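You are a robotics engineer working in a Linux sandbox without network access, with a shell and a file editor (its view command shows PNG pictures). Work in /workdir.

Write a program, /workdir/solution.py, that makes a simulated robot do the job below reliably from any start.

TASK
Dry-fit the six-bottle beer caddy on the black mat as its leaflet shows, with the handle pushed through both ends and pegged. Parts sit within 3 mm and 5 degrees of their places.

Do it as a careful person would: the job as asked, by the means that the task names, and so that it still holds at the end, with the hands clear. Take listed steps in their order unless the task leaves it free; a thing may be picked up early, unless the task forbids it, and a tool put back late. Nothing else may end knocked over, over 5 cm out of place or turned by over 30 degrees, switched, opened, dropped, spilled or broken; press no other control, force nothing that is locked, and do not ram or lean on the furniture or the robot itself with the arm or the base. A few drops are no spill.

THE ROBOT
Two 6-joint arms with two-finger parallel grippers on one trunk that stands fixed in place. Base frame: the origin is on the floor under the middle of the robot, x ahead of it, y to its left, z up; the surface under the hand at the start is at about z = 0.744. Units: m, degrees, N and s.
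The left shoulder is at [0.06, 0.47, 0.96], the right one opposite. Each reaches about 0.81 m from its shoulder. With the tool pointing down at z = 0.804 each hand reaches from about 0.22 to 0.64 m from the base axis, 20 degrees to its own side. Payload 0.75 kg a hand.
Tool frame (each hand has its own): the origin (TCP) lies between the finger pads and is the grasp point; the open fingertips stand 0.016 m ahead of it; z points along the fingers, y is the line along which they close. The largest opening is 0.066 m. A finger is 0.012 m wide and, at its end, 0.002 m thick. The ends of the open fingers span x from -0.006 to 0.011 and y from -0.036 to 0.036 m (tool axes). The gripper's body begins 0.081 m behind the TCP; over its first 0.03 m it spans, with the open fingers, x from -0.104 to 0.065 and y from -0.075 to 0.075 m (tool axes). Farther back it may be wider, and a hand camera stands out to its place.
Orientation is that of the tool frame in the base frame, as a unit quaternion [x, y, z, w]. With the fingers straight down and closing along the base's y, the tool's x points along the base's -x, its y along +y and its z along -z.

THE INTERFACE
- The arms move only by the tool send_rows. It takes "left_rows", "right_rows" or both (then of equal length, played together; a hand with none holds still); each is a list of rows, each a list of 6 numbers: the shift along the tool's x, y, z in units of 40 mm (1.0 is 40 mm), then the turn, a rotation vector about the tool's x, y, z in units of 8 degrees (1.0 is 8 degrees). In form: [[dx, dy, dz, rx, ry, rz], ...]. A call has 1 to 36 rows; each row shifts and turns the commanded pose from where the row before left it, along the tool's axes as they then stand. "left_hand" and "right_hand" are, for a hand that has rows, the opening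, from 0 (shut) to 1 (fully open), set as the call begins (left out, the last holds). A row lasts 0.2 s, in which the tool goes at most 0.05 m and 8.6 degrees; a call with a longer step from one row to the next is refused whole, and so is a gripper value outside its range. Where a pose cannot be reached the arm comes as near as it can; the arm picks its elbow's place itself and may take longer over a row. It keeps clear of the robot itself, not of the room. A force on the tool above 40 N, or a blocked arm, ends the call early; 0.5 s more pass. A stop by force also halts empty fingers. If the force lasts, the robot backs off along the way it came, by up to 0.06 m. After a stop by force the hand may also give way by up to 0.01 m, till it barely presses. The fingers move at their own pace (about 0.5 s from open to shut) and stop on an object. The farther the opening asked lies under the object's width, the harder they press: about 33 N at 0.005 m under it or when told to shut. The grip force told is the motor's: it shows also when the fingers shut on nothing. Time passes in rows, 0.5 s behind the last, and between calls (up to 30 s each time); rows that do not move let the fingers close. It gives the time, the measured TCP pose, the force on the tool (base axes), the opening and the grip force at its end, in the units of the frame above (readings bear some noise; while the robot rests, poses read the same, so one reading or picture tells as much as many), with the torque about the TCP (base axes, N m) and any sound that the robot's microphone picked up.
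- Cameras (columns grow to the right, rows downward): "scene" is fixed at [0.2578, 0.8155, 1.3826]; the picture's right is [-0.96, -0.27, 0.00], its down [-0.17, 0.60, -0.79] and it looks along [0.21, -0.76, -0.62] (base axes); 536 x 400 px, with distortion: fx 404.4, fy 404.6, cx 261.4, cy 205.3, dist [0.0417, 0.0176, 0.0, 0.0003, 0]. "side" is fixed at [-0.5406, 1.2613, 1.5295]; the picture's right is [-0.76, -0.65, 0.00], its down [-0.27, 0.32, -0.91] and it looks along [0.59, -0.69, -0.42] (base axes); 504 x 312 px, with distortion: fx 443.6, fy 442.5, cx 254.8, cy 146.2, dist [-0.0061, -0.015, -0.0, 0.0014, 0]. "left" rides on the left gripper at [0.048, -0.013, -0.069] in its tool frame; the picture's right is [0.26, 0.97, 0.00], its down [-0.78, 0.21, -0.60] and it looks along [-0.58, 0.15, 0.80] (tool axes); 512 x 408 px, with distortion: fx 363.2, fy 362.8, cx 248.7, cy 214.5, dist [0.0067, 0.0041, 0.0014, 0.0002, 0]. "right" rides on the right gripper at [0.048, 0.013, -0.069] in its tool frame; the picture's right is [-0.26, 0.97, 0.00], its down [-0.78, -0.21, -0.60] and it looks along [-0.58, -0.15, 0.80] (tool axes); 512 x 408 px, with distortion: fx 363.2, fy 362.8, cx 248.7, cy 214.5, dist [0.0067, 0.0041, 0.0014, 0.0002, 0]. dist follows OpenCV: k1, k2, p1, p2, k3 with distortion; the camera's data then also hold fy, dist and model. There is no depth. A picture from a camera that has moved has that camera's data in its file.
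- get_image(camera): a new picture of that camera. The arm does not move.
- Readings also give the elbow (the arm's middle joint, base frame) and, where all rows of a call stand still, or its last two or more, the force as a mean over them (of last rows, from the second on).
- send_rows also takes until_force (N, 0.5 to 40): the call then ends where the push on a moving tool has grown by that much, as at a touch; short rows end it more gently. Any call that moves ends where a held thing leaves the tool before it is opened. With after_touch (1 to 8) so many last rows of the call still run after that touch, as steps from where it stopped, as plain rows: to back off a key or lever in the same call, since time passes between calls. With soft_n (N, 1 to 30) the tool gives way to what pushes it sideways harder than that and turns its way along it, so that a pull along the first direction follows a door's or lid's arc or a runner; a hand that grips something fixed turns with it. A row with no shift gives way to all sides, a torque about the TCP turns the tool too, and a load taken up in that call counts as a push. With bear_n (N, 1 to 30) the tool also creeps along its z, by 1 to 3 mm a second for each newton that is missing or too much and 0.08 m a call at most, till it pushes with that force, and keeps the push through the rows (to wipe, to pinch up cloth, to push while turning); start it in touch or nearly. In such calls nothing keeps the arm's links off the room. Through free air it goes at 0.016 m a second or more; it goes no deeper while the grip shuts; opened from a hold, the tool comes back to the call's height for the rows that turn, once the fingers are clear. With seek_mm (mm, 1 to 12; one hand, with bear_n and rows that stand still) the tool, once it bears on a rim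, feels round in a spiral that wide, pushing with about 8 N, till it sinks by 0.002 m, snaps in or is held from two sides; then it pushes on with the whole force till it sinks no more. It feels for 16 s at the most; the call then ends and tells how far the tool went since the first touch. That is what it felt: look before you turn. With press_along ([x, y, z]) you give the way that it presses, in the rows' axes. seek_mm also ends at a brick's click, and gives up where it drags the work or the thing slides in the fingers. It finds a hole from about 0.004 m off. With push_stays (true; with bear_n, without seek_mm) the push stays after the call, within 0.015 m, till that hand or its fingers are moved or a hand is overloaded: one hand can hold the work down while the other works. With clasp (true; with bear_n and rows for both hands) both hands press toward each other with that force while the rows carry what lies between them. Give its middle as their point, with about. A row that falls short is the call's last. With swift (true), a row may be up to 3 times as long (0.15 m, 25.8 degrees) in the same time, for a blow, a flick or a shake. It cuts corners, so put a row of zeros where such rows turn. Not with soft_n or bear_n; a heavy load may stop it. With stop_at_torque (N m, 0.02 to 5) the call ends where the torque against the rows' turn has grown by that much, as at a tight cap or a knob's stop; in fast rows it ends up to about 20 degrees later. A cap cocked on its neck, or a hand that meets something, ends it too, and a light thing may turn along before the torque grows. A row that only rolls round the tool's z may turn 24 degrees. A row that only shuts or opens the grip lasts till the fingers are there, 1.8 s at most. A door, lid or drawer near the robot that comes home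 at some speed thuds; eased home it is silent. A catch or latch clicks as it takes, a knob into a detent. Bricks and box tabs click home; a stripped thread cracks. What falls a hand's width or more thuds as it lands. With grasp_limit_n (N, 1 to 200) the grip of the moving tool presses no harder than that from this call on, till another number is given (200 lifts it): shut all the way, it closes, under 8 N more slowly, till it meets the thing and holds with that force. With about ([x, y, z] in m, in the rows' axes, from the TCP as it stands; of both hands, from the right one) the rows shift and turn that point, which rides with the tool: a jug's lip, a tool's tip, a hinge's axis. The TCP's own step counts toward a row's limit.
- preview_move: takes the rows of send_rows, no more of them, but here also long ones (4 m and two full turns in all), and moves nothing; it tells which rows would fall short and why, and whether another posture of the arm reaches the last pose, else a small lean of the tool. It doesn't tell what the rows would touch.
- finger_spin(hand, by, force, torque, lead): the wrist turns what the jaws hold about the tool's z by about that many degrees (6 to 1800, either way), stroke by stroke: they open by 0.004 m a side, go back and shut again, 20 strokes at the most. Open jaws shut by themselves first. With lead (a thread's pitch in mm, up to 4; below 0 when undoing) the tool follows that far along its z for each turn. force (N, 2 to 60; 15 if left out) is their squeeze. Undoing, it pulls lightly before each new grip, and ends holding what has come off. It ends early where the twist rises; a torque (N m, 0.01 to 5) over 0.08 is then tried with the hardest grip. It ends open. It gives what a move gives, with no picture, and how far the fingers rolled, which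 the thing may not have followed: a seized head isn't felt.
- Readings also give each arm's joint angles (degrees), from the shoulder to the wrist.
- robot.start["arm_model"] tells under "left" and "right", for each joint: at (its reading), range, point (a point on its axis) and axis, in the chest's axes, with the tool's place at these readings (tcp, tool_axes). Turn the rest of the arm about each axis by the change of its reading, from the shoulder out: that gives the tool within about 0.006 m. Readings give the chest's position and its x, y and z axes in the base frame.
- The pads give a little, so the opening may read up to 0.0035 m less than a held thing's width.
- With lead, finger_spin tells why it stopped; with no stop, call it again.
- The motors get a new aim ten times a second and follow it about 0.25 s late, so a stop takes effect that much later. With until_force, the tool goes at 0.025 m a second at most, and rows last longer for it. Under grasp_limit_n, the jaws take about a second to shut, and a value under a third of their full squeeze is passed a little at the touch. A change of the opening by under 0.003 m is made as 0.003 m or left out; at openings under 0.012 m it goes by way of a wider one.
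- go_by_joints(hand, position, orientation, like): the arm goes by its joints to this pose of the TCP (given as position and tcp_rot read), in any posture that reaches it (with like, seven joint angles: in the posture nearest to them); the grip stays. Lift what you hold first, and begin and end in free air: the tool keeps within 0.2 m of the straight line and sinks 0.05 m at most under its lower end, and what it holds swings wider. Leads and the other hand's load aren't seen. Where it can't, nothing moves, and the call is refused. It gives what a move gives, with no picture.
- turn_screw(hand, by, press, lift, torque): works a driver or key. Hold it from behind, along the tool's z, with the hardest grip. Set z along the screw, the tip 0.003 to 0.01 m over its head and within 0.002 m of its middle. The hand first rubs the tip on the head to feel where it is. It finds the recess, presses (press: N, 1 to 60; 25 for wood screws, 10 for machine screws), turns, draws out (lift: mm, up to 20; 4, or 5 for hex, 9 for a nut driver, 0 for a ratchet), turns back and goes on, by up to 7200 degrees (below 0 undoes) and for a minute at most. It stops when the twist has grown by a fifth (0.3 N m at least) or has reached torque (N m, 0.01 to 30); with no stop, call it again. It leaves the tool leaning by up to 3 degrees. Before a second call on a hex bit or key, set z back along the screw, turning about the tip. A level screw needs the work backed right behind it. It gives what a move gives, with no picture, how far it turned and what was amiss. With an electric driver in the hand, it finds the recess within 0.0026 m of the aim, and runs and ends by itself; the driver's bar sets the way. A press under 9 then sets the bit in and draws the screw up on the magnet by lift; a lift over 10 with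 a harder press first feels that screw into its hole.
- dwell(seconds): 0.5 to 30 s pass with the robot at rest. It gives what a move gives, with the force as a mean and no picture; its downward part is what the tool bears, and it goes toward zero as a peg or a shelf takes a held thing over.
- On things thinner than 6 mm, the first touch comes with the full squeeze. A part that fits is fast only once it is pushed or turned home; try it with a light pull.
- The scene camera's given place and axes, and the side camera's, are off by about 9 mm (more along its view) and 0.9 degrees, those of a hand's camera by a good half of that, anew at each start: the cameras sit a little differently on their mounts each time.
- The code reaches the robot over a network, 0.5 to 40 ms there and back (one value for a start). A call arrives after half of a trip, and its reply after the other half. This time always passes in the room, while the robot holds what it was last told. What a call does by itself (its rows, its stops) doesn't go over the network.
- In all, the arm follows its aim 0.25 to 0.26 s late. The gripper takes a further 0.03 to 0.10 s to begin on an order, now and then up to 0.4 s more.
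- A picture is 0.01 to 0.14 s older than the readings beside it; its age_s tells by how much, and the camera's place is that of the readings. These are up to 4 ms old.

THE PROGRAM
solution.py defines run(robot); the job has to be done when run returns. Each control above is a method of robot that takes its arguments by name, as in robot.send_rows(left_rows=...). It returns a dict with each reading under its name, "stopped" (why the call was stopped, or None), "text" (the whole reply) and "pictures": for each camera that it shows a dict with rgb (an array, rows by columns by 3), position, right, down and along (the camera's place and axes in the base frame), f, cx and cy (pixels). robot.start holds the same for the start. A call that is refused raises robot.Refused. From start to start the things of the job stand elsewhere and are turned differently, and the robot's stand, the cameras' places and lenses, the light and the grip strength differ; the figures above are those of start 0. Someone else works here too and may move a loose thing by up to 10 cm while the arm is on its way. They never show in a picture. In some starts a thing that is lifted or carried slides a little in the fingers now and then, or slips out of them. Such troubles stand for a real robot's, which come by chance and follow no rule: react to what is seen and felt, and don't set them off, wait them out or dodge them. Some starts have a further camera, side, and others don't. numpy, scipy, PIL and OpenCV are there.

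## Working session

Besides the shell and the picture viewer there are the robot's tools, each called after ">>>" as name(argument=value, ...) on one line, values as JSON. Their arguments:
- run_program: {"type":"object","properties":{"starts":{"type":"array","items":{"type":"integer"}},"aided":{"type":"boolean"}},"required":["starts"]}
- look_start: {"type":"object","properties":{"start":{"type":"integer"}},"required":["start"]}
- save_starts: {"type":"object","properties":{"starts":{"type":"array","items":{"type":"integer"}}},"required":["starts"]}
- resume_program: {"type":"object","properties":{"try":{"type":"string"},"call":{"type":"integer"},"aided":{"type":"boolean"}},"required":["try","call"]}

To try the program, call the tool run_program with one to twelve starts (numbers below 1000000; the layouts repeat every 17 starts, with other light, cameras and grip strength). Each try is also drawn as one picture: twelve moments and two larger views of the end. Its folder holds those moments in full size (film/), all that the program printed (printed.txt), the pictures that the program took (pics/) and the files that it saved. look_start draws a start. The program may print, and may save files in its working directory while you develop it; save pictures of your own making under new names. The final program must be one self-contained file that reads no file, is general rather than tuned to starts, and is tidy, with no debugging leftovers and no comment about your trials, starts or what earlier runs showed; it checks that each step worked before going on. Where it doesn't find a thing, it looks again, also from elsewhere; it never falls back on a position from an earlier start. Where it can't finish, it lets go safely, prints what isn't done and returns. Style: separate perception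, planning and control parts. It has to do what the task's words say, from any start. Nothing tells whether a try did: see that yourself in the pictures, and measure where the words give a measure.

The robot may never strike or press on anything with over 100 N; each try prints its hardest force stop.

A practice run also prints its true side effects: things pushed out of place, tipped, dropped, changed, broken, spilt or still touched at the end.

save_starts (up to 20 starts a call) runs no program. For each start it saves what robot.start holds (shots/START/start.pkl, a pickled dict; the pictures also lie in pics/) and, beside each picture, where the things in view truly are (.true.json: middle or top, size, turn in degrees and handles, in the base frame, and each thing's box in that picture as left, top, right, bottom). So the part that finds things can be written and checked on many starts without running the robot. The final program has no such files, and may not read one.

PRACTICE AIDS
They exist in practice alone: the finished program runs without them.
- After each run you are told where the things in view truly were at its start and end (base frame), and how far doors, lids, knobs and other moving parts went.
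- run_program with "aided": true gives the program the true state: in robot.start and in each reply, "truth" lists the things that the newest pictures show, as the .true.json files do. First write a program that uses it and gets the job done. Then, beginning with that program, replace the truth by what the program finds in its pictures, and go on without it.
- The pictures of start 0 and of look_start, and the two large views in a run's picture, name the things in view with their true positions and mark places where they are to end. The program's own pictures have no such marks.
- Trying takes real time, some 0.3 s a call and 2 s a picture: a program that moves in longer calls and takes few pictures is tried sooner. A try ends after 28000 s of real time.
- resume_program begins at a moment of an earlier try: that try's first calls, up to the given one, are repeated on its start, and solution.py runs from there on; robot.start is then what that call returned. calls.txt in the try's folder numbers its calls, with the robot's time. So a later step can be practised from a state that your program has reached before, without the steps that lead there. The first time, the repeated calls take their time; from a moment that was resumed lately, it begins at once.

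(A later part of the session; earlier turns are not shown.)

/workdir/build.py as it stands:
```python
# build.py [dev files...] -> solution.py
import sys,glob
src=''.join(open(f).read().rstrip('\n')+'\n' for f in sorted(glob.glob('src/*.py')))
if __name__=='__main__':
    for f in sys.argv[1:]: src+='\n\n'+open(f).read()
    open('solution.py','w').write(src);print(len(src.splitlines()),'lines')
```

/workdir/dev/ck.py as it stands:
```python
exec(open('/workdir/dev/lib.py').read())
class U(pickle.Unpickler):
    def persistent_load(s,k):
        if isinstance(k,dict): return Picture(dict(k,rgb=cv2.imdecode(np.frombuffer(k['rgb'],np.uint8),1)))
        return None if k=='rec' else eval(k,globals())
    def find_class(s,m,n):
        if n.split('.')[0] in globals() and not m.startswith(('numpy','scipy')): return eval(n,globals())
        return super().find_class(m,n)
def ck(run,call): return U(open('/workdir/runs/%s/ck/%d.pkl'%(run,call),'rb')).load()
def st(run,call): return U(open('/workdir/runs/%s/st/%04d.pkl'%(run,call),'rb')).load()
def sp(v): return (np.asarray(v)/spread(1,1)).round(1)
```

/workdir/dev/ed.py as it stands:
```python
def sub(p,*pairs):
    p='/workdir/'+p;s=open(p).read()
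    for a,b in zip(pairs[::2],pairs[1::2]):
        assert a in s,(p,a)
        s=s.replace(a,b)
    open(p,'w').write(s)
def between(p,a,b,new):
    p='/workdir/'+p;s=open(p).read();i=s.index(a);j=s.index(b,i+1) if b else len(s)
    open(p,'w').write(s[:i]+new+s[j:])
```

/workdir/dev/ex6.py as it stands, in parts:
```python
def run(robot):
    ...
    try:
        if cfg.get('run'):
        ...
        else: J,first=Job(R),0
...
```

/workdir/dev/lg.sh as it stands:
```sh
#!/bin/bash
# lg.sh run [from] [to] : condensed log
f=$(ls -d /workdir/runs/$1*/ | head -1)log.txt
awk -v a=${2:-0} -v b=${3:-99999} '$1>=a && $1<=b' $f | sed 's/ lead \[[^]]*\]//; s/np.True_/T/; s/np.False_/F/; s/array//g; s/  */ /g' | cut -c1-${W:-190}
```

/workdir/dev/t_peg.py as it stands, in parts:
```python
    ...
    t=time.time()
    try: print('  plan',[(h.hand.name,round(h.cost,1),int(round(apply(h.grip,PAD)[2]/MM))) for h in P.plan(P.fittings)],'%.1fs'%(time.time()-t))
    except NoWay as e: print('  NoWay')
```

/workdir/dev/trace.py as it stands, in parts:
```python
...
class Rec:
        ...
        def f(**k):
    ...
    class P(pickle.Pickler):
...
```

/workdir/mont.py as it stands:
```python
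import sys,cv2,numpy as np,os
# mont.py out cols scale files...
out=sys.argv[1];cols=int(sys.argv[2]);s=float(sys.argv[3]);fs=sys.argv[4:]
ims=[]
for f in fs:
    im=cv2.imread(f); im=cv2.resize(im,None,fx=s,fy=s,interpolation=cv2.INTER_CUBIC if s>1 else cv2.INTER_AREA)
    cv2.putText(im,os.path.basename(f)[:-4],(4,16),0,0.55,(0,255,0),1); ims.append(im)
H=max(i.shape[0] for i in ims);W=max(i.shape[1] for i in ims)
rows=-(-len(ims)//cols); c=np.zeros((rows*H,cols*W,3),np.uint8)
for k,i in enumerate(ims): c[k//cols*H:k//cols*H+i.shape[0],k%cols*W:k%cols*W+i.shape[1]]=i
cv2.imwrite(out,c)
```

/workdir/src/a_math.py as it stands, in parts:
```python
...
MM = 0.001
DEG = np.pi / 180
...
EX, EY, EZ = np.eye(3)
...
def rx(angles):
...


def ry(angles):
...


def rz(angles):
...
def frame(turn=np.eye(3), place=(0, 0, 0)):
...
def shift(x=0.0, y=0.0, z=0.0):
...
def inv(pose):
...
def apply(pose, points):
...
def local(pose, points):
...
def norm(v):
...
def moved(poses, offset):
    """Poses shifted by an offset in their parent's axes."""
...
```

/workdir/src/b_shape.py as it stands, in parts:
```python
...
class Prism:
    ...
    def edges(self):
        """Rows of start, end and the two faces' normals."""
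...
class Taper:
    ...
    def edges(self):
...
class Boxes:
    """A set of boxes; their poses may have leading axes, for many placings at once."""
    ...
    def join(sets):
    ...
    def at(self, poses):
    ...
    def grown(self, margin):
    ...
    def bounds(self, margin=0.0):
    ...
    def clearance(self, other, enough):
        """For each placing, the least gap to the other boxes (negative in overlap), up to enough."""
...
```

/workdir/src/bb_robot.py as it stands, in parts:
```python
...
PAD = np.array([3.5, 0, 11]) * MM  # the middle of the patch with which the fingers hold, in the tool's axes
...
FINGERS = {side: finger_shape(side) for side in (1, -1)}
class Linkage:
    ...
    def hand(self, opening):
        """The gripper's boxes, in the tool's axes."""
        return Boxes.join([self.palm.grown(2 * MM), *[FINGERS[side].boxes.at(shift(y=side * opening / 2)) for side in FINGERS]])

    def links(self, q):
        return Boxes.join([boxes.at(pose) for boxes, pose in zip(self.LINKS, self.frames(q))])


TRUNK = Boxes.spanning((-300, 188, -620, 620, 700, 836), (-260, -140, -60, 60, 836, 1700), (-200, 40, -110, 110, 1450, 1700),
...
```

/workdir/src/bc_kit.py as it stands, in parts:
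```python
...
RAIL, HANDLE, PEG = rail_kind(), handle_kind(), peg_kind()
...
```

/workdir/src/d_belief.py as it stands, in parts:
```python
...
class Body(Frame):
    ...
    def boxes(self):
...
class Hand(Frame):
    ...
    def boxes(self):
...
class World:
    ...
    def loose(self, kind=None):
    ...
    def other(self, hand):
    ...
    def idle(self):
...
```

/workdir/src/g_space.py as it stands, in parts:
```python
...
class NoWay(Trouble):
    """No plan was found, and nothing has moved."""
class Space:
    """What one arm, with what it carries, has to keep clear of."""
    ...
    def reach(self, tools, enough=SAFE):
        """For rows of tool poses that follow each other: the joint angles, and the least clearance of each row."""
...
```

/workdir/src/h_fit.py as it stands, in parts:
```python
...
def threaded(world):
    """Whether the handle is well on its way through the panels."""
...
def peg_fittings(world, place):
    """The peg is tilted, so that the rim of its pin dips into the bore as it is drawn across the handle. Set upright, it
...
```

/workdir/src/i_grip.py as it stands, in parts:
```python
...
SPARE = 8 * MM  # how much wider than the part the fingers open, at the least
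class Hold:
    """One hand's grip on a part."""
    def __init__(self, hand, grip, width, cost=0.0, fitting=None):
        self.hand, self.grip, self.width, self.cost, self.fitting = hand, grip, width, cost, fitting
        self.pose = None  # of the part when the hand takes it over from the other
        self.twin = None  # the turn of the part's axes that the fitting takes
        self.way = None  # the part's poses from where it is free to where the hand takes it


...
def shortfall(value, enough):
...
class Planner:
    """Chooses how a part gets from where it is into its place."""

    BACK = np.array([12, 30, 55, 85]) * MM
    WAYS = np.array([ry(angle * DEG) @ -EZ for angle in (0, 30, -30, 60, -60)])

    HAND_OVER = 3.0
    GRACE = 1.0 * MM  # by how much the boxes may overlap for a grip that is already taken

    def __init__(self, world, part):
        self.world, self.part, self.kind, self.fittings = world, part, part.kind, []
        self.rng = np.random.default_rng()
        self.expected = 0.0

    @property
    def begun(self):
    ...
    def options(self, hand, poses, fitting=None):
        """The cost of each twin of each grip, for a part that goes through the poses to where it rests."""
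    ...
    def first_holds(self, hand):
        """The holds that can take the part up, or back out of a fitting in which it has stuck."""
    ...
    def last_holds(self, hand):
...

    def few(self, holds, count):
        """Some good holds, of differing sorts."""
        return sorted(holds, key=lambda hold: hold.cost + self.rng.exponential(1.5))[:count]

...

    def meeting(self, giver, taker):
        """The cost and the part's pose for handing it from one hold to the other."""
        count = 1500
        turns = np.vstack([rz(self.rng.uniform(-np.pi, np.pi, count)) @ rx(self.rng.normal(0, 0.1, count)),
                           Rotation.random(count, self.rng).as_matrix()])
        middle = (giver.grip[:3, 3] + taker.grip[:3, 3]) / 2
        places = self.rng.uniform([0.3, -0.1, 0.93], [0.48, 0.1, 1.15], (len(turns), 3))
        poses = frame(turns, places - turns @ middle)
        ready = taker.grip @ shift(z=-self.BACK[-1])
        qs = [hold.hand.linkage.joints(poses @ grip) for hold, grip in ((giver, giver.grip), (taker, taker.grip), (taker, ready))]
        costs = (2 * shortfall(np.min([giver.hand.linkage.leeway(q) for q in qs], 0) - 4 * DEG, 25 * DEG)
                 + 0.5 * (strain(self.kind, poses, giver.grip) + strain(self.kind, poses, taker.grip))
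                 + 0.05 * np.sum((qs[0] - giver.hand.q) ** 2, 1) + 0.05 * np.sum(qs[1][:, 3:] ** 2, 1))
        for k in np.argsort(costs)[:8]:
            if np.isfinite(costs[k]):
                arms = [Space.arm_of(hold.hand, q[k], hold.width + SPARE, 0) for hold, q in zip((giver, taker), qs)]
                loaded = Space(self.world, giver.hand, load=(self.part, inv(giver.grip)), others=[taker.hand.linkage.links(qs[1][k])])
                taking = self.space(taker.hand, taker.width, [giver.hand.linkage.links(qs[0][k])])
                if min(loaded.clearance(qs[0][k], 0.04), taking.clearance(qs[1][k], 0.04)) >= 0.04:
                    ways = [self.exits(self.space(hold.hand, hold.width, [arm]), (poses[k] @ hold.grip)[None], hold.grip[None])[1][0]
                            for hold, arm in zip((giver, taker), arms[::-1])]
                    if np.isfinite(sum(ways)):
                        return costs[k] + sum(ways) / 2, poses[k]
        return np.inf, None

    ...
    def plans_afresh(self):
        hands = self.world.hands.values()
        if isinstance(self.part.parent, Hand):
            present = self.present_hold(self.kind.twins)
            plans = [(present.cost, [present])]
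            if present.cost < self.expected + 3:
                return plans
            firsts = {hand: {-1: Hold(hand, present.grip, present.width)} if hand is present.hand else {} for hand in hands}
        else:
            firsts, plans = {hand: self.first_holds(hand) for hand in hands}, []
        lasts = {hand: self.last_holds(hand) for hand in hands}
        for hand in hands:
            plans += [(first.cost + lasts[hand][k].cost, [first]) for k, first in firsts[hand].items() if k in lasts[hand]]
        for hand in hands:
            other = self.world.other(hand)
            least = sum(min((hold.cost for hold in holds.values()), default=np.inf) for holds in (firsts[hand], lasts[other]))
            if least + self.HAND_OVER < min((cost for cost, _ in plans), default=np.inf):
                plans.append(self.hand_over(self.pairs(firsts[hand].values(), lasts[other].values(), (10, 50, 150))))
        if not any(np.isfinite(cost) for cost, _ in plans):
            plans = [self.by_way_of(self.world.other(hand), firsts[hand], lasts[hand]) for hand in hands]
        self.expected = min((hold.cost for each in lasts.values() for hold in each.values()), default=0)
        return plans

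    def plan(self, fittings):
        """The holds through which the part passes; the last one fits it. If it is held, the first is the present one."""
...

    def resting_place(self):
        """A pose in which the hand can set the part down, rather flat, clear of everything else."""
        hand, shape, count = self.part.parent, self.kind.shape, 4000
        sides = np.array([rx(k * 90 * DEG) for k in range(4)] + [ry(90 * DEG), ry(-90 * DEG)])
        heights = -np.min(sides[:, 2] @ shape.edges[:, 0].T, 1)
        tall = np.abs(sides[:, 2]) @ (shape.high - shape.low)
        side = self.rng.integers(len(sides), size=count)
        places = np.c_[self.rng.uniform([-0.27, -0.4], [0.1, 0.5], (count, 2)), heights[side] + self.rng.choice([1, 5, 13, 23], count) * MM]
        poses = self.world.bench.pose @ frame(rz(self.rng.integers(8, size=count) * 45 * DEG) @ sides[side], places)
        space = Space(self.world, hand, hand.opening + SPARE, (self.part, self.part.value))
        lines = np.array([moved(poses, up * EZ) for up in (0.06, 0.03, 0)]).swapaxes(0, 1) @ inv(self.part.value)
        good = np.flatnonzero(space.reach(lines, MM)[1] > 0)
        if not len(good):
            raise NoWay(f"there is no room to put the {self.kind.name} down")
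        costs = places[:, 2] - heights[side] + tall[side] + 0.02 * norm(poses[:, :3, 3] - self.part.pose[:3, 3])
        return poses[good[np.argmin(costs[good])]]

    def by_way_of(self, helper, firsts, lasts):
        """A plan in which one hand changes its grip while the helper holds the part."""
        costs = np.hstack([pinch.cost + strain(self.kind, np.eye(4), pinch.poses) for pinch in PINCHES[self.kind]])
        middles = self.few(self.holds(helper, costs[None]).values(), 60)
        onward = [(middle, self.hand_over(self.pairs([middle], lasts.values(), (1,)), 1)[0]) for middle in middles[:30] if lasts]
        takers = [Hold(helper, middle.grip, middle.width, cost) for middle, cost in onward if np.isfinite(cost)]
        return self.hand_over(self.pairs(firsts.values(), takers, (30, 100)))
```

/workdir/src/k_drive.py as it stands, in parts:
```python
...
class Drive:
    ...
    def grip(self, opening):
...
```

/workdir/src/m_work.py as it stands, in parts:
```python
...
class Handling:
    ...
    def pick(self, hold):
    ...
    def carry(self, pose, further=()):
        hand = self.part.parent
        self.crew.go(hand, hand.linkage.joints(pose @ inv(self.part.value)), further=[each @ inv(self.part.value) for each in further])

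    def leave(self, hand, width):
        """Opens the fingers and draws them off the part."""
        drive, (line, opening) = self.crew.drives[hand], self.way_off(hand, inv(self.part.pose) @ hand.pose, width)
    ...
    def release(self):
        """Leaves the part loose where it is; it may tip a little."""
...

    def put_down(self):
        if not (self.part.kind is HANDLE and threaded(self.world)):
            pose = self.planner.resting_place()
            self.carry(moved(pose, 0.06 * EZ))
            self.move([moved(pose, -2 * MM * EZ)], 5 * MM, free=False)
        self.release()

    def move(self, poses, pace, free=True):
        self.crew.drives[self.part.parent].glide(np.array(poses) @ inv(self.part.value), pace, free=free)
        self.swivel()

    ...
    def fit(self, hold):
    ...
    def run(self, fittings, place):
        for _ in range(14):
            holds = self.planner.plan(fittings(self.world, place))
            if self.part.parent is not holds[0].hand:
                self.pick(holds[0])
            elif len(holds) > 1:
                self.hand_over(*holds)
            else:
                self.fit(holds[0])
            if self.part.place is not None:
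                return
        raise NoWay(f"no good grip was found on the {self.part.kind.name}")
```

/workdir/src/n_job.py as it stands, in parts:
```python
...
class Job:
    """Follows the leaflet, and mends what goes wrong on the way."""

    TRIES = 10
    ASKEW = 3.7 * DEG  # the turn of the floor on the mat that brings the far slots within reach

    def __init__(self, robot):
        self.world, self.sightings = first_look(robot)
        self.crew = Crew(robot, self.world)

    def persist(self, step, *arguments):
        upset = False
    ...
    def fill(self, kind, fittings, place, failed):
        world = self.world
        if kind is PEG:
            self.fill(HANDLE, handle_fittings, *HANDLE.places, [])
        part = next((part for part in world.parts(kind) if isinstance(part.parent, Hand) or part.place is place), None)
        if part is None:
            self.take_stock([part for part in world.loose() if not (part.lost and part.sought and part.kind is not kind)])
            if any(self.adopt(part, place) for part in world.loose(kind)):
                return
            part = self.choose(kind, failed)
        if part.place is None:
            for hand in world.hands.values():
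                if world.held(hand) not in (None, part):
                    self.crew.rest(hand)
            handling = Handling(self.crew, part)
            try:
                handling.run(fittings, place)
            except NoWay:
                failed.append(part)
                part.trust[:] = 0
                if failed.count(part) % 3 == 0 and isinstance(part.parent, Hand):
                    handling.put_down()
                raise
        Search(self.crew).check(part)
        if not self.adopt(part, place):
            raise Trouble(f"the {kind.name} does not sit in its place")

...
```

```bash
cd /workdir && cat > /tmp/e4.py <<'EOF'
exec(open('/workdir/dev/ed.py').read())
between('src/i_grip.py','            held = Boxes.stack(','        return sorted(found, key=lambda pair','''            hands = [giver.hand.linkage.hand(giver.width + SPARE).at(giver.grip) for giver in some]
            held = Boxes(np.array([each.poses for each in hands]), hands[0].halves)
            for taker in self.few(takers, count + 4):
                grips = self.kind.twins[self.rng.permutation(len(self.kind.twins))[:6]] @ taker.grip
                room = taker.hand.linkage.hand(taker.width + 2 * SPARE).at(grips[:, None]).clearance(held, 30 * MM)
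                costs = taker.cost + 3 * shortfall(room - 3 * MM, 27 * MM)
                found += [(some[k].cost + costs[n, k], some[k], Hold(taker.hand, grips[n], taker.width, taker.cost, taker.fitting))
                          for n, k in np.argwhere(np.isfinite(costs))]
''')
EOF
python3 /tmp/e4.py; time python3 dev/t_peg.py 029_start113 823
```

```text
place 0 peg at [ 47. 303.  31.] z [ 0.03 -0.    1.  ]
   left firsts 150 0.0 [3, 7, 13, 19, 22] lasts 0 inf []
   right firsts 0 inf [] lasts 356 3.5 [3, 7, 13, 19, 22]
  plan [('left', np.float64(0.0), 19), ('right', np.float64(4.5), 13)] 25.3s
place 0 peg at [-74. 185.  11.] z [-0.02  1.    0.02]
   left firsts 6 8.1 [0] lasts 0 inf []
   right firsts 0 inf [] lasts 356 3.5 [3, 7, 13, 19, 22]
  plan [('left', np.float64(8.1), 0), ('right', np.float64(3.6), 19)] 4.0s
place 1 peg at [ 47. 303.  31.] z [ 0.03 -0.    1.  ]
   left firsts 150 0.0 [3, 7, 13, 19, 22] lasts 214 4.3 [3, 7, 13, 19, 22]
   right firsts 0 inf [] lasts 70 4.8 [13, 19, 22]
  plan [('left', np.float64(0.5), 22)] 2.3s
place 1 peg at [-74. 185.  11.] z [-0.02  1.    0.02]
   left firsts 6 8.1 [0] lasts 214 4.3 [3, 7, 13, 19, 22]
   right firsts 0 inf [] lasts 70 4.8 [13, 19, 22]
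  plan [('left', np.float64(8.1), 0), ('right', np.float64(4.8), 22)] 2.5s
real	0m47.046s
user	0m44.273s
sys	0m2.934s
```

```bash
cd /workdir && cat > /tmp/e5.py <<'EOF'
exec(open('/workdir/dev/ed.py').read())
between('src/i_grip.py','    def few(self, holds, count):','    def meeting(','''    def few(self, holds, count, scatter=1.5):
        """Some good holds, of differing sorts."""
        return sorted(holds, key=lambda hold: hold.cost + self.rng.exponential(scatter))[:count]

    def pairs(self, givers, takers, rounds=60):
        """Pairs of holds that leave each other room, with their cost, the cheapest first."""
        found = []
        for scatter in 1.5 + 0.2 * np.arange(rounds):
            some = self.few(givers, 10, scatter)
            if len(found) >= 20 or not some:
                break
            hands = [giver.hand.linkage.hand(giver.width + SPARE).at(giver.grip) for giver in some]
            held = Boxes(np.array([each.poses for each in hands]), hands[0].halves)
            for taker in self.few(takers, 14, scatter):
                grips = self.kind.twins[self.rng.permutation(len(self.kind.twins))[:6]] @ taker.grip
                room = taker.hand.linkage.hand(taker.width + 2 * SPARE).at(grips[:, None]).clearance(held, 30 * MM)
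                costs = taker.cost + 3 * shortfall(room - 3 * MM, 27 * MM)
                found += [(some[k].cost + costs[n, k], some[k], Hold(taker.hand, grips[n], taker.width, taker.cost, taker.fitting))
                          for n, k in np.argwhere(np.isfinite(costs))]
        return sorted(found, key=lambda pair: pair[0])

''')
sub('src/i_grip.py','self.pairs([middle], lasts.values(), (1,)), 1)','self.pairs([middle], lasts.values(), 1), 1)',
'self.pairs(firsts.values(), takers, (30, 100)))','self.pairs(firsts.values(), takers))','lasts[other].values(), (10, 50, 150))','lasts[other].values())')
EOF
python3 /tmp/e5.py; time python3 dev/t_peg.py 029_start113 823 | grep plan; echo "dict(run='029_start113',call=823)" > dev/cfg; python3 build.py dev/trace.py dev/ex6.py
```

```text
  plan [('left', np.float64(0.0), 19), ('right', np.float64(4.5), 13)] 8.3s
  plan [('left', np.float64(8.1), 0), ('right', np.float64(3.5), 19)] 3.9s
  plan [('left', np.float64(0.5), 22)] 2.4s
  plan [('left', np.float64(8.1), 0), ('right', np.float64(5.2), 19)] 2.6s
3430 lines
real	0m29.951s
user	0m29.638s
sys	0m0.508s
```

>>> resume_program(try="029_start113", call=823)

```text
start 113: the program ran to its end; ended at 1628 s after 58 calls; force stops 1, the hardest at 40 N; side effects: none; picture: runs/030_start113/film.png
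truly, at the start (base frame, m): caddy floor middle [0.552, -0.102, 0.751], turned -90.0 degrees; end panel middle [0.505, -0.432, 0.874], turned 0.0 degrees; pale slat middle [0.419, 0.295, 0.763], turned 0.0 degrees; red slat middle [0.419, 0.127, 0.763], turned 0.0 degrees; pale slat middle [0.419, 0.211, 0.763], turned 0.0 degrees; top rail middle [0.35, -0.102, 0.757], turned -90.0 degrees; short divider middle [0.505, -0.307, 0.781], turned 0.0 degrees; handle peg middle [0.6, 0.2, 0.77], turned -99.0 degrees; end panel middle [0.505, -0.496, 0.874], turned 0.0 degrees; pale slat middle [0.419, 0.253, 0.763], turned 0.0 degrees; red slat middle [0.419, 0.085, 0.763], turned 0.0 degrees; pale slat middle [0.419, 0.169, 0.763], turned 0.0 degrees; top rail middle [0.409, -0.102, 0.757], turned -93.0 degrees; short divider middle [0.505, -0.367, 0.781], turned 0.0 degrees; handle peg middle [0.477, 0.065, 0.765], turned -130.0 degrees; long divider middle [0.335, -0.393, 0.786], turned -90.0 degrees
truly, at the end (base frame, m): caddy floor middle [0.552, -0.103, 0.751], turned -94.0 degrees; end panel middle [0.544, -0.214, 0.872], turned -4.0 degrees; pale slat middle [0.476, -0.097, 0.837], turned 86.0 degrees; red slat middle [0.627, -0.107, 0.811], turned 86.0 degrees; pale slat middle [0.476, -0.097, 0.785], turned -94.0 degrees; top rail middle [0.467, -0.096, 0.855], turned 86.0 degrees; short divider middle [0.55, -0.138, 0.795], turned -4.0 degrees; handle peg middle [-0.1, -0.137, 0.053], turned 95.0 degrees; end panel middle [0.56, 0.009, 0.872], turned 176.0 degrees; pale slat middle [0.627, -0.107, 0.837], turned 86.0 degrees; red slat middle [0.476, -0.097, 0.811], turned -94.0 degrees; pale slat middle [0.627, -0.108, 0.785], turned 86.0 degrees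; top rail middle [0.636, -0.108, 0.855], turned -94.0 degrees; short divider middle [0.555, -0.066, 0.795], turned -4.0 degrees; handle peg middle [0.477, 0.082, 0.752], turned 180.0 degrees; long divider middle [0.552, -0.102, 0.792], turned 86.0 degrees
Trouble: the right arm was stopped: stopped in row 10 (right hand): the arm was blocked (hand on the other arm); the commanded pose is now the measured one
Trouble: the right arm was stopped: stopped in row 12 (right hand): the arm was blocked (hand on the other arm); the commanded pose is now the measured one
Trouble: the right arm was stopped: stopped in row 11 (right hand): the arm was blocked (hand on the other arm); the commanded pose is now the measured one
Trouble: the right arm was stopped: stopped in row 10 (right hand): the arm was blocked (hand on the other arm); the commanded pose is now the measured one
Trouble: the right arm was stopped: stopped in row 11 (right hand): the arm was blocked (hand on the other arm); the commanded pose is now the measured one
Trouble: the right arm was stopped: stopped in row 10 (right hand): the arm was blocked (hand on the other arm); the commanded pose is now the measured one
Trouble: the right arm was stopped: stopped in row 10 (right hand): the arm was blocked (hand on the other arm); the commanded pose is now the measured one
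Trouble: the right arm was stopped: stopped in row 10 (right hand): the arm was blocked (hand on the other arm); the commanded pose is now the measured one
Trouble: the right arm was stopped: stopped in row 10 (right hand): the arm was blocked (hand on the other arm); the commanded pose is now the measured one
Trouble: the right arm was stopped: stopped in row 11 (right hand): the arm was blocked (hand on the other arm); the commanded pose is now the measured one
Giving up: too many tries have failed
Trouble: the left arm was stopped: stopped in row 5 (left hand): the force on the tool passed its limit at 40 N (the readings are from after the stop) (hand on the other arm); the commanded pose is now the measured one
Trouble: the peg slipped out of the right hand
Not done: one peg is not fitted; one peg is not fitted
calls 881 wait 51 total 685
```

```bash
cd /workdir && W=230 dev/lg.sh 030_start113 823 881 | grep -v "END" | head -70; ls runs/030_start113/ov | head -30
```

```text
 823 580 CHECKPOINT 16 peg 823
 823 580 adopt -> ('handle0', T, ([0.8, 0.3, 0.4, 1.2, 0.7, 0.2]))
 823 589 plan -> [('left', 0.0), ('right', 4.5)]
 823 589 take peg0 left c[ 0. -0. 19.] tilt 14 head -63 q[ 24. 56. 50. 10. 63. -36.] cost 0.0
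 824 592 travel -> 3 corners q[ 22. 47. 53. 10. 70. -36.] left err [-1. 2.6 1.2] 0.5 F [ 4. -2. 4.] w 65.9
 825 593 look -> left floor0 147/0.65 end_panel1 413/0.42 red_slat1 98/0.49 pale_slat0 89/0.59 pale_slat2 93/0.75 top_rail0 282/0.47 peg0 242/0.63
 826 594 glide -> left err [-0.8 0.1 -0.2] 0.3 F [-18. 8. 2.] w 42.9
 827 595 look -> left floor0 71/0.46 end_panel1 101/0.55 peg0 420/0.56
 828 595 glide -> left err [ 0.8 -0.4 1.8] 0.5 F [-12. 6. 4.] w 42.9
 828 595 settle [ 1.2 -0.5 1.5 0.4 0.2 -0.3]
 830 596 settle -> [ 1. 0.9 -2.8 -0.2 0.2 -0. ]
 831 596 take -> [-2.4 -0. 3.2 0. -0.4 -0. ]
 832 597 glide -> left err [ 0.5 -0.8 -3.3] 0.3 F [ 7. -2. -6.] w 13.3
 832 601 plan -> [('left', 0.0), ('right', 4.5)]
 834 605 travel -> 3 corners q[ 20. -22. 108. 0. 80. 20.] right err [0.2 0.4 2.5] 0.6 F [8. 3. 3.] w 45.9
 835 606 travel -> 3 corners q[ 71. 37. 51. -40. 77. -70.] left err [-1.5 -0.6 -0.8] 0.4 F [ 7. -25. 4.] w 13.3
 835 606 take peg0 right c[ 0. 0. 13.] tilt 61 head 110 q[35. 25. 83. 65. 70. 27.] cost 4.5
 836 607 travel -> 2 corners q[25. 28. 74. 63. 80. 27.] right err [-1. -0.4 -0.8] 0.4 F [-11. -6. -1.] w 65.9
 837 608 regain -> ('peg0', True)
 837 608 look -> right floor0 287/0.26! end_panel1 530/0.38 long_divider0 312/0.50 short_divider1 314/0.58 red_slat1 121/0.61 pale_slat0 108/0.39 pale_slat2 65/0.59 top_rail0 95/0.61 top_rail1 558/0.43 handle0 174/0.67 peg0 186/0.
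 838 609 glide -> right err [ 1.2 0.2 -0.1] 0.2 F [14. 8. -1.] w 44.0
 839 610 look -> right floor0 63/0.51 end_panel1 505/0.49 top_rail1 373/0.50 peg0 201/0.77 peg1 84/0.40 | inhand [ 1.1 -2.1 0.1 -53.7 -81.3 84.9]
 840 611 glide -> right err [0.2 0.3 1.9] 0.5 F [14. 9. -2.] w 44.0
 840 611 settle [-0.4 -1.3 0.5 0. 0.4 0.1]
 841 611 settle -> [-0.5 0.9 0. -0.1 0.2 0.2]
 842 613 take -> [ 0.3 -0. 0. 0. 0. 0.1]
 843 614 TEXT ['heard: thud'] None
 843 614 grip -> left F [ 3. -9. -1.] w 23.3
 844 615 TEXT ['heard: thud'] None
 844 615 glide -> left err [ 21.6 10.3 -25.1] 3.8 F [ 8. -8. -19.] w 22.9
 844 615 plan -> [('right', 4.2)]
 844 615 fit peg0 fitting 1.0 right c[ 0. 0. 13.] tilt 83 head 86 q[ 4. 33. 87. 87. 80. 61.] cost 4.2
 845 616 TEXT ['stopped in row 10 (right hand): the arm was blocked (hand on the other arm); the commanded pose is now the measured one'] stopped in row 10 (right hand): the arm was blocked (hand on the other arm); the commanded p
 846 616 send TROUBLE the right arm was stopped: stopped in row 10 (right hand): the arm was blocked (hand on the other arm); the commanded pose is now the measured one
 846 616 travel TROUBLE the right arm was stopped: stopped in row 10 (right hand): the arm was blocked (hand on the other arm); the commanded pose is now the measured one
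 846 616 fit TROUBLE the right arm was stopped: stopped in row 10 (right hand): the arm was blocked (hand on the other arm); the commanded pose is now the measured one
 846 616 recover 
 847 617 regain -> ('peg0', False)
 847 617 look -> right end_panel1 75/0.46 top_rail1 140/0.52 peg0 88/-0.03! peg1 87/0.40 | inhand [ 0.4 -0. 0. 0. 0. 0.1]
 847 617 adopt -> ('handle0', T, ([1.1, 0.3, 0.1, 1. , 0.5, 0.1]))
 847 621 plan -> [('right', 4.2)]
 847 621 fit peg0 fitting 1.0 right c[-0. -0. 13.] tilt 83 head 86 q[ 3. 34. 87. 87. 80. 61.] cost 4.2
 848 623 TEXT ['stopped in row 12 (right hand): the arm was blocked (hand on the other arm); the commanded pose is now the measured one'] stopped in row 12 (right hand): the arm was blocked (hand on the other arm); the commanded p
 849 624 send TROUBLE the right arm was stopped: stopped in row 12 (right hand): the arm was blocked (hand on the other arm); the commanded pose is now the measured one
 849 624 travel TROUBLE the right arm was stopped: stopped in row 12 (right hand): the arm was blocked (hand on the other arm); the commanded pose is now the measured one
 849 624 fit TROUBLE the right arm was stopped: stopped in row 12 (right hand): the arm was blocked (hand on the other arm); the commanded pose is now the measured one
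 849 624 recover 
 850 625 regain -> ('peg0', False)
 850 625 look -> right top_rail1 125/0.50 peg0 88/0.03! peg1 85/0.33 | inhand [ 0.4 -0. 0. 0. 0. 0.1]
 850 625 adopt -> ('handle0', T, ([1.1, 0.3, 0.1, 1. , 0.5, 0.1]))
 850 628 plan -> [('right', 4.2)]
 850 628 fit peg0 fitting 1.0 right c[-0. -0. 13.] tilt 83 head 86 q[ 3. 34. 87. 87. 80. 61.] cost 4.2
 851 631 TEXT ['stopped in row 11 (right hand): the arm was blocked (hand on the other arm); the commanded pose is now the measured one'] stopped in row 11 (right hand): the arm was blocked (hand on the other arm); the commanded p
 852 631 send TROUBLE the right arm was stopped: stopped in row 11 (right hand): the arm was blocked (hand on the other arm); the commanded pose is now the measured one
 852 631 travel TROUBLE the right arm was stopped: stopped in row 11 (right hand): the arm was blocked (hand on the other arm); the commanded pose is now the measured one
 852 631 fit TROUBLE the right arm was stopped: stopped in row 11 (right hand): the arm was blocked (hand on the other arm); the commanded pose is now the measured one
 852 631 recover 
 853 632 regain -> ('peg0', False)
 853 632 look -> right peg0 88/-0.02! peg1 63/0.22 | inhand [ 0.3 -0. 0.1 0. 0. 0.1]
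 853 632 adopt -> ('handle0', T, ([1.1, 0.3, 0.1, 1. , 0.5, 0.1]))
 853 635 plan -> [('right', 4.2)]
 853 635 fit peg0 fitting 1.0 right c[-0. -0. 13.] tilt 83 head 86 q[ 4. 33. 87. 87. 80. 61.] cost 4.2
 854 638 TEXT ['stopped in row 10 (right hand): the arm was blocked (hand on the other arm); the commanded pose is now the measured one'] stopped in row 10 (right hand): the arm was blocked (hand on the other arm); the commanded p
 855 638 send TROUBLE the right arm was stopped: stopped in row 10 (right hand): the arm was blocked (hand on the other arm); the commanded pose is now the measured one
 855 638 travel TROUBLE the right arm was stopped: stopped in row 10 (right hand): the arm was blocked (hand on the other arm); the commanded pose is now the measured one
 855 638 fit TROUBLE the right arm was stopped: stopped in row 10 (right hand): the arm was blocked (hand on the other arm); the commanded pose is now the measured one
 855 638 recover 
 856 639 regain -> ('peg0', False)
 856 639 regain -> ('peg1', False)
 856 639 look -> right peg0 68/-0.00! | inhand [ 0.3 -0. 0.1 0. 0. 0.1]
0825_left.jpg
0827_left.jpg
0837_regain.jpg
0837_right.jpg
0839_right.jpg
0847_regain.jpg
0847_right.jpg
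0850_regain.jpg
0850_right.jpg
0853_regain.jpg
0853_right.jpg
0856_regain.jpg
0856_right.jpg
0859_regain.jpg
0859_right.jpg
0862_regain.jpg
0862_right.jpg
0865_regain.jpg
0865_right.jpg
0868_right.jpg
0871_regain.jpg
0871_right.jpg
0876_regain.jpg
0876_right.jpg
```

```bash
cd /workdir && python3 mont.py v/a.jpg 3 0.6 runs/030_start113/ov/0837_right.jpg runs/030_start113/ov/0839_right.jpg runs/030_start113/ov/0847_right.jpg; sed -n '1,200p' runs/030_start113/calls.txt | tail -0; grep -n "^ *84[2-5]" runs/030_start113/calls.txt | cut -c1-400
```

```text
842:842 1537.8 s send_rows
843:843 1538.8 s send_rows
844:844 1540.9 s send_rows
845:845 1543.5 s send_rows
```

View /workdir/v/a.jpg

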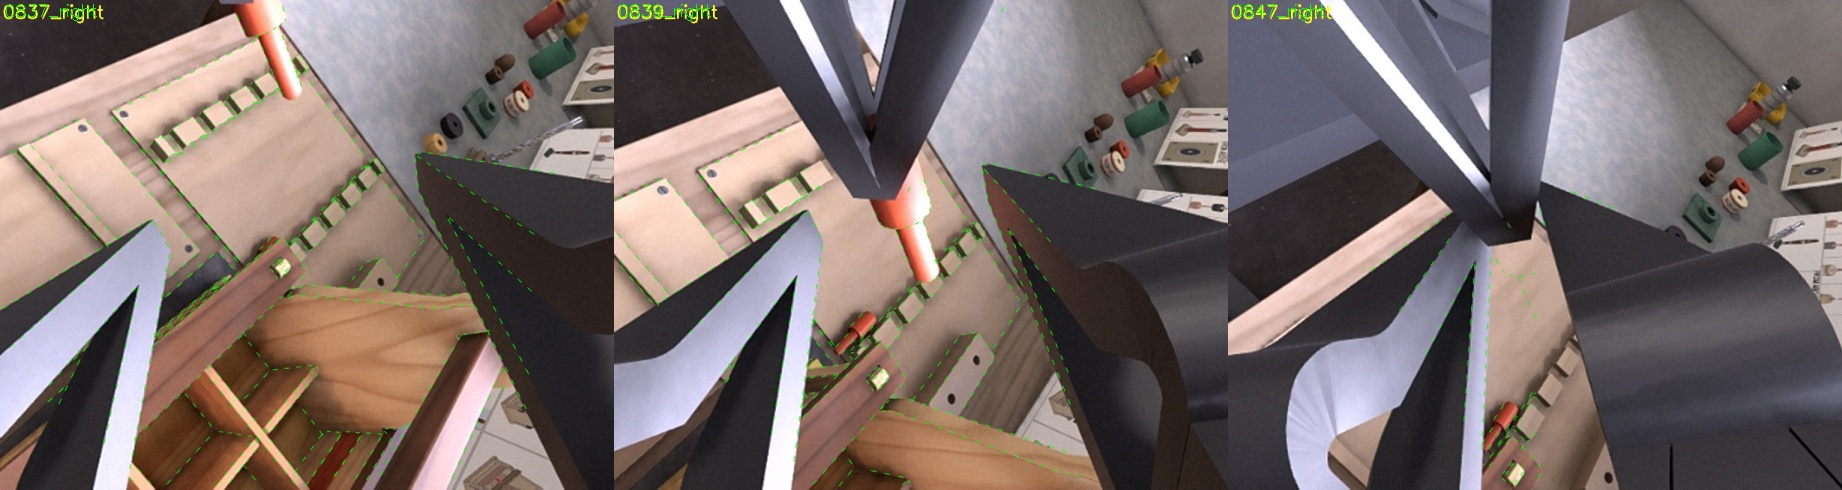

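```bash
cd /workdir && cat > /tmp/e6.py <<'EOF'
exec(open('/workdir/dev/ed.py').read())
sub('src/i_grip.py','''                room = taker.hand.linkage.hand(taker.width + 2 * SPARE).at(grips[:, None]).clearance(held, 30 * MM)
''','''                room = taker.hand.linkage.closing(taker.width, 2 * SPARE).at(grips[:, None]).clearance(held, 30 * MM)
''','giver.hand.linkage.hand(giver.width + SPARE).at(giver.grip) for giver in some','giver.hand.linkage.closing(giver.width, SPARE).at(giver.grip) for giver in some')
sub('src/bb_robot.py','''        return Boxes.join([self.palm.grown(2 * MM), *[FINGERS[side].boxes.at(shift(y=side * opening / 2)) for side in FINGERS]])
''','''        return Boxes.join([self.palm.grown(2 * MM), *[FINGERS[side].boxes.at(shift(y=side * opening / 2)) for side in FINGERS]])

    def closing(self, width, spare):
        """The gripper's boxes both before and after it shuts on something."""
        return Boxes.join([self.hand(width + spare), self.hand(width)])
''')
EOF
python3 /tmp/e6.py; cat > /tmp/t.py <<'EOF'
exec(open('/workdir/dev/ck.py').read())
W=ck('029_start113',823)[0].world;part=W.loose(PEG)[0];P=Planner(W,part);P.fittings=peg_fittings(W,PEG.places[0])
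L,R=W.hands['left'],W.hands['right'];f,l=P.first_holds(L),P.last_holds(R)
def d(h): return '%d/%.0f'%(round(apply(h.grip,PAD)[2]/MM),np.arccos(-h.grip[2,2])/DEG)
t=time.time();pr=P.pairs(f.values(),l.values(),120);print(len(pr),time.time()-t)
for c,g,k in pr[:22]:
    t=time.time();m=P.meeting(g,k);print('%.1f'%c,d(g),d(k),m[0],'%.2f'%(time.time()-t), k.hand.linkage.closing(k.width,2*SPARE).at(k.grip).clearance(g.hand.linkage.closing(g.width,SPARE).at(g.grip),.03)/MM)
EOF
python3 /tmp/t.py
```

```text
1 48.34216809272766
9.4 22/38 7/112 0.6845980186420175 0.01 3.425500538044553
```

```bash
cd /workdir && cat > /tmp/e7.py <<'EOF'
exec(open('/workdir/dev/ed.py').read())
sub('src/i_grip.py','3 * shortfall(room - 3 * MM, 27 * MM)','3 * shortfall(room - 4.5 * MM, 25 * MM)','takers, rounds=60','takers, rounds=20','1.5 + 0.2 * np.arange','1.5 + 0.4 * np.arange')
between('src/i_grip.py','    def resting_place(self):','    def by_way_of(','''    def resting_place(self, hold):
        """The cost and the pose for setting the part down: rather flat, clear of everything else, where both hands reach."""
        shape, count = self.kind.shape, 4000
        sides = np.array([rx(k * 90 * DEG) for k in range(4)] + [ry(90 * DEG), ry(-90 * DEG)])
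        sides = (sides[:, None] @ self.kind.twins[:, :3, :3]).reshape(-1, 3, 3)[self.rng.integers(6 * len(self.kind.twins), size=count)]
        heights, drops = sides[:, 2] @ shape.edges[:, 0].T, self.rng.choice([1, 5, 13, 23], count) * MM
        places = np.c_[self.rng.uniform([-0.27, -0.4], [0.1, 0.5], (count, 2)), drops - heights.min(1)]
        poses = self.world.bench.pose @ frame(rz(self.rng.integers(8, size=count) * 45 * DEG) @ sides, places)
        space = Space(self.world, hold.hand, hold.width + SPARE, (self.part, inv(hold.grip)))
        lines = np.array([moved(poses, up * EZ) for up in (0.06, 0.03, 0)]).swapaxes(0, 1) @ hold.grip
        hemmed = shape.boxes.grown(0.02).at(moved(poses, 0.02 * EZ)).clearance(space.obstacles, 0)
        costs = drops + np.ptp(heights, axis=1) - hemmed + 0.1 * norm(poses[:, :2, 3] - [0.36, 0])
        costs[space.reach(lines, MM)[1] <= 0] = np.inf
        return costs.min(), poses[np.argmin(costs)]

''')
sub('src/m_work.py','''            pose = self.planner.resting_place()
''','''            hand = self.part.parent
            cost, pose = self.planner.resting_place(Hold(hand, inv(self.part.value), hand.opening + 2 * MM))
            if not np.isfinite(cost):
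                raise NoWay(f"there is no room to put the {self.part.kind.name} down")
''','''    def move(self, poses, pace, free=True):''','''    def relay(self):
        """Lays the part where the other hand can take it."""
        holds = self.planner.few([hold for hand in self.world.idle() for hold in self.planner.first_holds(hand).values()], 12)
        if holds:
            self.pick(min(holds, key=lambda hold: self.planner.resting_place(hold)[0]))
        if isinstance(self.part.parent, Hand):
            self.put_down()

    def move(self, poses, pace, free=True):''')
sub('src/n_job.py','''                    handling.put_down()
                raise''','''                    handling.put_down()
                elif failed.count(part) % 2 == 0 and kind is PEG and part.parent is world.bench:
                    handling.relay()
                raise''','TRIES = 10','TRIES = 14')
EOF
python3 /tmp/e7.py; cat > /tmp/t.py <<'EOF'
exec(open('/workdir/dev/ck.py').read())
W=ck('029_start113',823)[0].world;part=W.loose(PEG)[0];P=Planner(W,part);P.fittings=peg_fittings(W,PEG.places[0])
L,R=W.hands['left'],W.hands['right'];f=P.first_holds(L)
def d(h): return '%d/%.0f'%(round(apply(h.grip,PAD)[2]/MM),np.arccos(-h.grip[2,2])/DEG)
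best=(9,)
for h in P.few(f.values(),12):
    t=time.time();c,T=P.resting_place(h);b=inv(W.bench.pose)@T;print(d(h),'%.3f'%c,(b[:3,3]/MM).round(),b[:3,2].round(2),'%.1f'%(time.time()-t));best=min(best,(c,T),key=lambda e:e[0])
part.value=inv(W.bench.pose)@best[1]@np.eye(4);part.value[2,3]-=MM
print([(h.hand.name,round(h.cost,1),d(h)) for h in Planner(W,part).plan(P.fittings)])
EOF
python3 /tmp/t.py; time python3 dev/t_peg.py 029_start113 823 | grep -v firsts
```

```text
19/15 0.067 [-148.  199.   31.] [-0.  0.  1.] 0.1
19/38 0.073 [-169.  185.   39.] [-0.  0.  1.] 0.1
19/23 0.067 [-144.  197.   31.] [-0.  0.  1.] 0.1
19/38 0.037 [-191.  134.   21.] [-0.71  0.71  0.  ] 0.1
19/60 0.040 [-108.  171.   20.] [-0.  1.  0.] 0.1
19/38 0.040 [-135.  207.   20.] [-0.  1.  0.] 0.1
19/15 0.068 [-255.  208.   31.] [-0.  0.  1.] 0.1
19/68 0.033 [-166.  149.   21.] [-0.  1.  0.] 0.1
19/15 0.069 [-151.  227.   31.] [-0.  0.  1.] 0.1
19/45 0.032 [-161.  117.   20.] [-0.71  0.71  0.  ] 0.1
22/45 0.047 [-249.  176.   30.] [ 0.71  0.71 -0.  ] 0.1
22/38 0.066 [-117.  158.   31.] [-0.  0.  1.] 0.1
[('right', np.float64(1.1), '19/90')]
place 0 peg at [ 47. 303.  31.] z [ 0.03 -0.    1.  ]
  NoWay
place 0 peg at [-74. 185.  11.] z [-0.02  1.    0.02]
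  NoWay
place 1 peg at [ 47. 303.  31.] z [ 0.03 -0.    1.  ]
  plan [('left', np.float64(0.5), 22)] 2.6s
place 1 peg at [-74. 185.  11.] z [-0.02  1.    0.02]
  plan [('left', np.float64(8.1), 0), ('right', np.float64(11.9), 7)] 7.3s
real	0m46.179s
user	0m45.558s
sys	0m0.587s
```

```bash
cd /workdir && cat > /tmp/e8.py <<'EOF'
exec(open('/workdir/dev/ed.py').read())
between('src/i_grip.py','        shape, count = self.kind.shape, 4000','        space = Space(self.world, hold.hand','''        shape, count = self.kind.shape, 12000
        sides = np.array([rx(k * 90 * DEG) for k in range(4)] + [ry(90 * DEG), ry(-90 * DEG)])
        sides = frame(self.rng.choice((sides[:, None] @ self.kind.twins[:, :3, :3]).reshape(-1, 3, 3), count))
        low, high = (bound[..., 2] for bound in shape.boxes.at(sides).bounds())
        drops, middle = self.rng.choice([1, 5, 13, 23], count) * MM, local(self.world.bench.pose, np.array([0.38, 0, 0]))[:2]
        places = np.c_[np.clip(self.rng.normal(middle, (0.08, 0.2), (count, 2)), (-0.25, -0.4), (0.1, 0.5)), drops - low.min(1)]
        poses = self.world.bench.pose @ frame(rz(self.rng.integers(8, size=count) * 45 * DEG), places) @ sides
''')
sub('src/i_grip.py','costs = drops + np.ptp(heights, axis=1) - hemmed + 0.1 * norm(poses[:, :2, 3] - [0.36, 0])','costs = 2 * drops + high.max(1) - low.min(1) - hemmed + 0.1 * norm(places[:, :2] - middle)')
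EOF
python3 /tmp/e8.py; sed -n '/^def frame/,/^def /p' src/a_math.py; python3 /tmp/t.py; cat > /tmp/t2.py <<'EOF'
exec(open('/workdir/dev/ck.py').read())
W=ck('029_start113',823)[0].world;part=W.loose(PEG)[1];P=Planner(W,part);P.fittings=peg_fittings(W,PEG.places[0])
L,R=W.hands['left'],W.hands['right'];f,l=P.first_holds(L),P.last_holds(R)
def d(h): return '%d/%.0f'%(round(apply(h.grip,PAD)[2]/MM),np.arccos(-h.grip[2,2])/DEG)
t=time.time();pr=P.pairs(f.values(),l.values(),20);print(len(pr),time.time()-t)
for c,g,k in pr[:22]:
    t=time.time();m=P.meeting(g,k);print('%.1f'%c,d(g),d(k),m[0],'%.2f'%(time.time()-t), k.hand.linkage.closing(k.width,2*SPARE).at(k.grip).clearance(g.hand.linkage.closing(g.width,SPARE).at(g.grip),.03)/MM)
EOF
python3 /tmp/t2.py
```

```text
def frame(turn=np.eye(3), place=(0, 0, 0)):
    pose = np.zeros(np.broadcast_shapes(np.shape(turn)[:-2], np.shape(place)[:-1]) + (4, 4))
    pose[..., :3, :3], pose[..., :3, 3], pose[..., 3, 3] = turn, place, 1
    return pose


def shift(x=0.0, y=0.0, z=0.0):
19/15 0.073 [-135.  214.   31.] [-0.  0.  1.] 0.3
19/15 0.069 [-117.  167.   31.] [-0.  0.  1.] 0.3
19/68 0.043 [-172.  150.   15.] [-0.71  0.71  0.  ] 0.3
19/45 0.043 [-152.  113.   21.] [-1.  0.  0.] 0.3
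19/30 0.071 [-167.  208.   31.] [-0.  0.  1.] 0.3
19/22 0.071 [-250.  158.   31.] [-0.  0.  1.] 0.3
19/45 0.046 [-154.  105.   22.] [-1.  0.  0.] 0.3
19/45 0.032 [-152.  176.   13.] [0.71 0.71 0.  ] 0.3
22/52 0.038 [-117.  128.   14.] [-0.  1.  0.] 0.3
22/45 0.030 [-130.  137.   13.] [-0.  1.  0.] 0.3
22/52 0.032 [-129.  124.   13.] [-0.  1.  0.] 0.3
22/15 0.066 [-250.  159.   27.] [-0.  0.  1.] 0.3
[('right', np.float64(7.2), '0/90'), ('left', np.float64(9.7), '7/135')]
18 2.471968412399292
15.6 0/90 7/82 0.414391732579413 0.01 5.808529053147475
15.6 0/90 7/82 0.28720545948550485 0.01 5.788691396480953
15.6 0/90 7/82 0.47575934898542976 0.01 5.788691396480951
15.7 0/90 7/82 0.28637823707613536 0.01 5.926964174885508
15.7 0/90 7/82 0.42771098634990223 0.01 5.777187266538915
15.7 0/90 7/82 0.4519444745406304 0.01 5.777187266538916
15.7 0/90 7/82 0.4607211959033751 0.01 5.777187266538914
15.7 0/90 7/82 0.579768866128911 0.01 5.713778102448987
15.8 0/90 7/82 0.3347257032922216 0.01 5.690093931409445
15.9 0/90 7/82 0.40822970318735863 0.01 6.037328138800386
16.0 0/90 7/82 0.4253399160830087 0.01 5.743458864156875
16.0 0/90 7/82 0.6390454657508733 0.01 5.440410117666637
16.0 0/90 7/82 0.4210400735029336 0.01 5.743458864156878
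16.0 0/90 7/82 0.5355420278021328 0.01 5.743458864156872
16.1 0/90 7/82 0.38743127770519853 0.01 5.579729967494565
16.3 0/90 7/82 0.3739660874624459 0.01 6.132099823136387
16.4 0/90 7/82 0.364040981340675 0.01 5.689804724218349
16.5 0/90 7/82 0.5382375652664165 0.01 5.205663707313495
```

```bash
cd /workdir && cat > /tmp/e9.py <<'EOF'
exec(open('/workdir/dev/ed.py').read())
sub('src/n_job.py','''                elif failed.count(part) % 2 == 0 and kind is PEG and part.parent is world.bench:
                    handling.relay()
''','')
between('src/m_work.py','    def put_down(self):','    def move(self, poses','''    def lay_down(self, pose):
        self.carry(moved(pose, 0.06 * EZ))
        self.move([moved(pose, -2 * MM * EZ)], 5 * MM, free=False)
        self.release()

    def put_down(self):
        if self.part.kind is HANDLE and threaded(self.world):
            return self.release()
        hand = self.part.parent
        cost, pose = self.planner.resting_place(Hold(hand, inv(self.part.value), hand.opening + 2 * MM))
        if not np.isfinite(cost):
            raise NoWay(f"there is no room to put the {self.part.kind.name} down")
        return self.lay_down(pose)

''')
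sub('src/m_work.py','''            else:
                self.fit(holds[0])
''','''            elif holds[0].fitting:
                self.fit(holds[0])
            else:
                self.lay_down(holds[0].pose)
''')
sub('src/i_grip.py','''            plans = [self.by_way_of(self.world.other(hand), firsts[hand], lasts[hand]) for hand in hands]
''','''            plans = [self.by_way_of(self.world.other(hand), firsts[hand], lasts[hand]) for hand in hands]
        if self.kind is PEG and min(cost for cost, _ in plans) > self.DESPERATE:
            plans += self.by_way_of_bench([hold for each in firsts.values() for hold in each.values()], lasts)
''','    HAND_OVER = 3.0\n','    HAND_OVER, RELAY, DESPERATE = 3.0, 10.0, 18.0  # costs\n',
'self.pose = None  # of the part when the hand takes it over from the other','self.pose = None  # of the part when the hand takes it over from the other, or lays it down')
open('src/i_grip.py','a').write('''
    def by_way_of_bench(self, firsts, lasts):
        """Plans in which the part is laid down where a hand can take it as the fitting needs."""
        plans = []
        for first in (self.few(firsts, 12) * 12)[:12]:
            hold = Hold(first.hand, first.grip, first.width)
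            cost, hold.pose = self.resting_place(first)
            way = moved(hold.pose, np.outer([0.04, 0], EZ))
            onward = [again.cost + lasts[hand][k].cost for hand in lasts if lasts[hand] and np.isfinite(cost)
                      for k, again in self.holds(hand, self.options(hand, way)).items() if k in lasts[hand]]
            plans.append((first.cost + 100 * cost + self.RELAY + min(onward, default=np.inf), [hold]))
        return plans
''')
EOF
python3 /tmp/e9.py; cat >> dev/t_peg.py <<'EOF'
EOF
sed -i 's/int(round(apply(h.grip,PAD)\[2\]\/MM))) for h in P.plan/int(round(apply(h.grip,PAD)[2]\/MM)),None if h.pose is None else (h.pose[:3,3]\/MM).round()) for h in P.plan/' dev/t_peg.py; time python3 dev/t_peg.py 029_start113 823 | grep -v firsts
```

```text
place 0 peg at [ 47. 303.  31.] z [ 0.03 -0.    1.  ]
  plan [('left', 0.0, 19, array([432.,  54., 763.]))] 21.0s
place 0 peg at [-74. 185.  11.] z [-0.02  1.    0.02]
  plan [('left', 0.0, 0, array([365.,  23., 752.]))] 12.9s
place 1 peg at [ 47. 303.  31.] z [ 0.03 -0.    1.  ]
  plan [('left', np.float64(0.5), 22, None)] 2.2s
place 1 peg at [-74. 185.  11.] z [-0.02  1.    0.02]
  plan [('left', np.float64(8.1), 0, None), ('right', np.float64(11.9), 7, array([ 422.,  -76., 1046.]))] 18.8s
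real	1m7.889s
user	1m7.018s
sys	0m1.019s
```

```bash
cd /workdir && cat > /tmp/e10.py <<'EOF'
exec(open('/workdir/dev/ed.py').read())
sub('src/i_grip.py','''        costs = 2 * drops + high.max(1) - low.min(1) - hemmed + 0.1 * norm(places[:, :2] - middle)
''','''        floating = shape.boxes.at(poses).clearance(space.obstacles, 0.025)
        costs = drops + 5 * floating + high.max(1) - low.min(1) - hemmed + 0.1 * norm(places[:, :2] - middle)
''')
EOF
python3 /tmp/e10.py; python3 build.py dev/trace.py dev/ex6.py
```

```text
3457 lines
```

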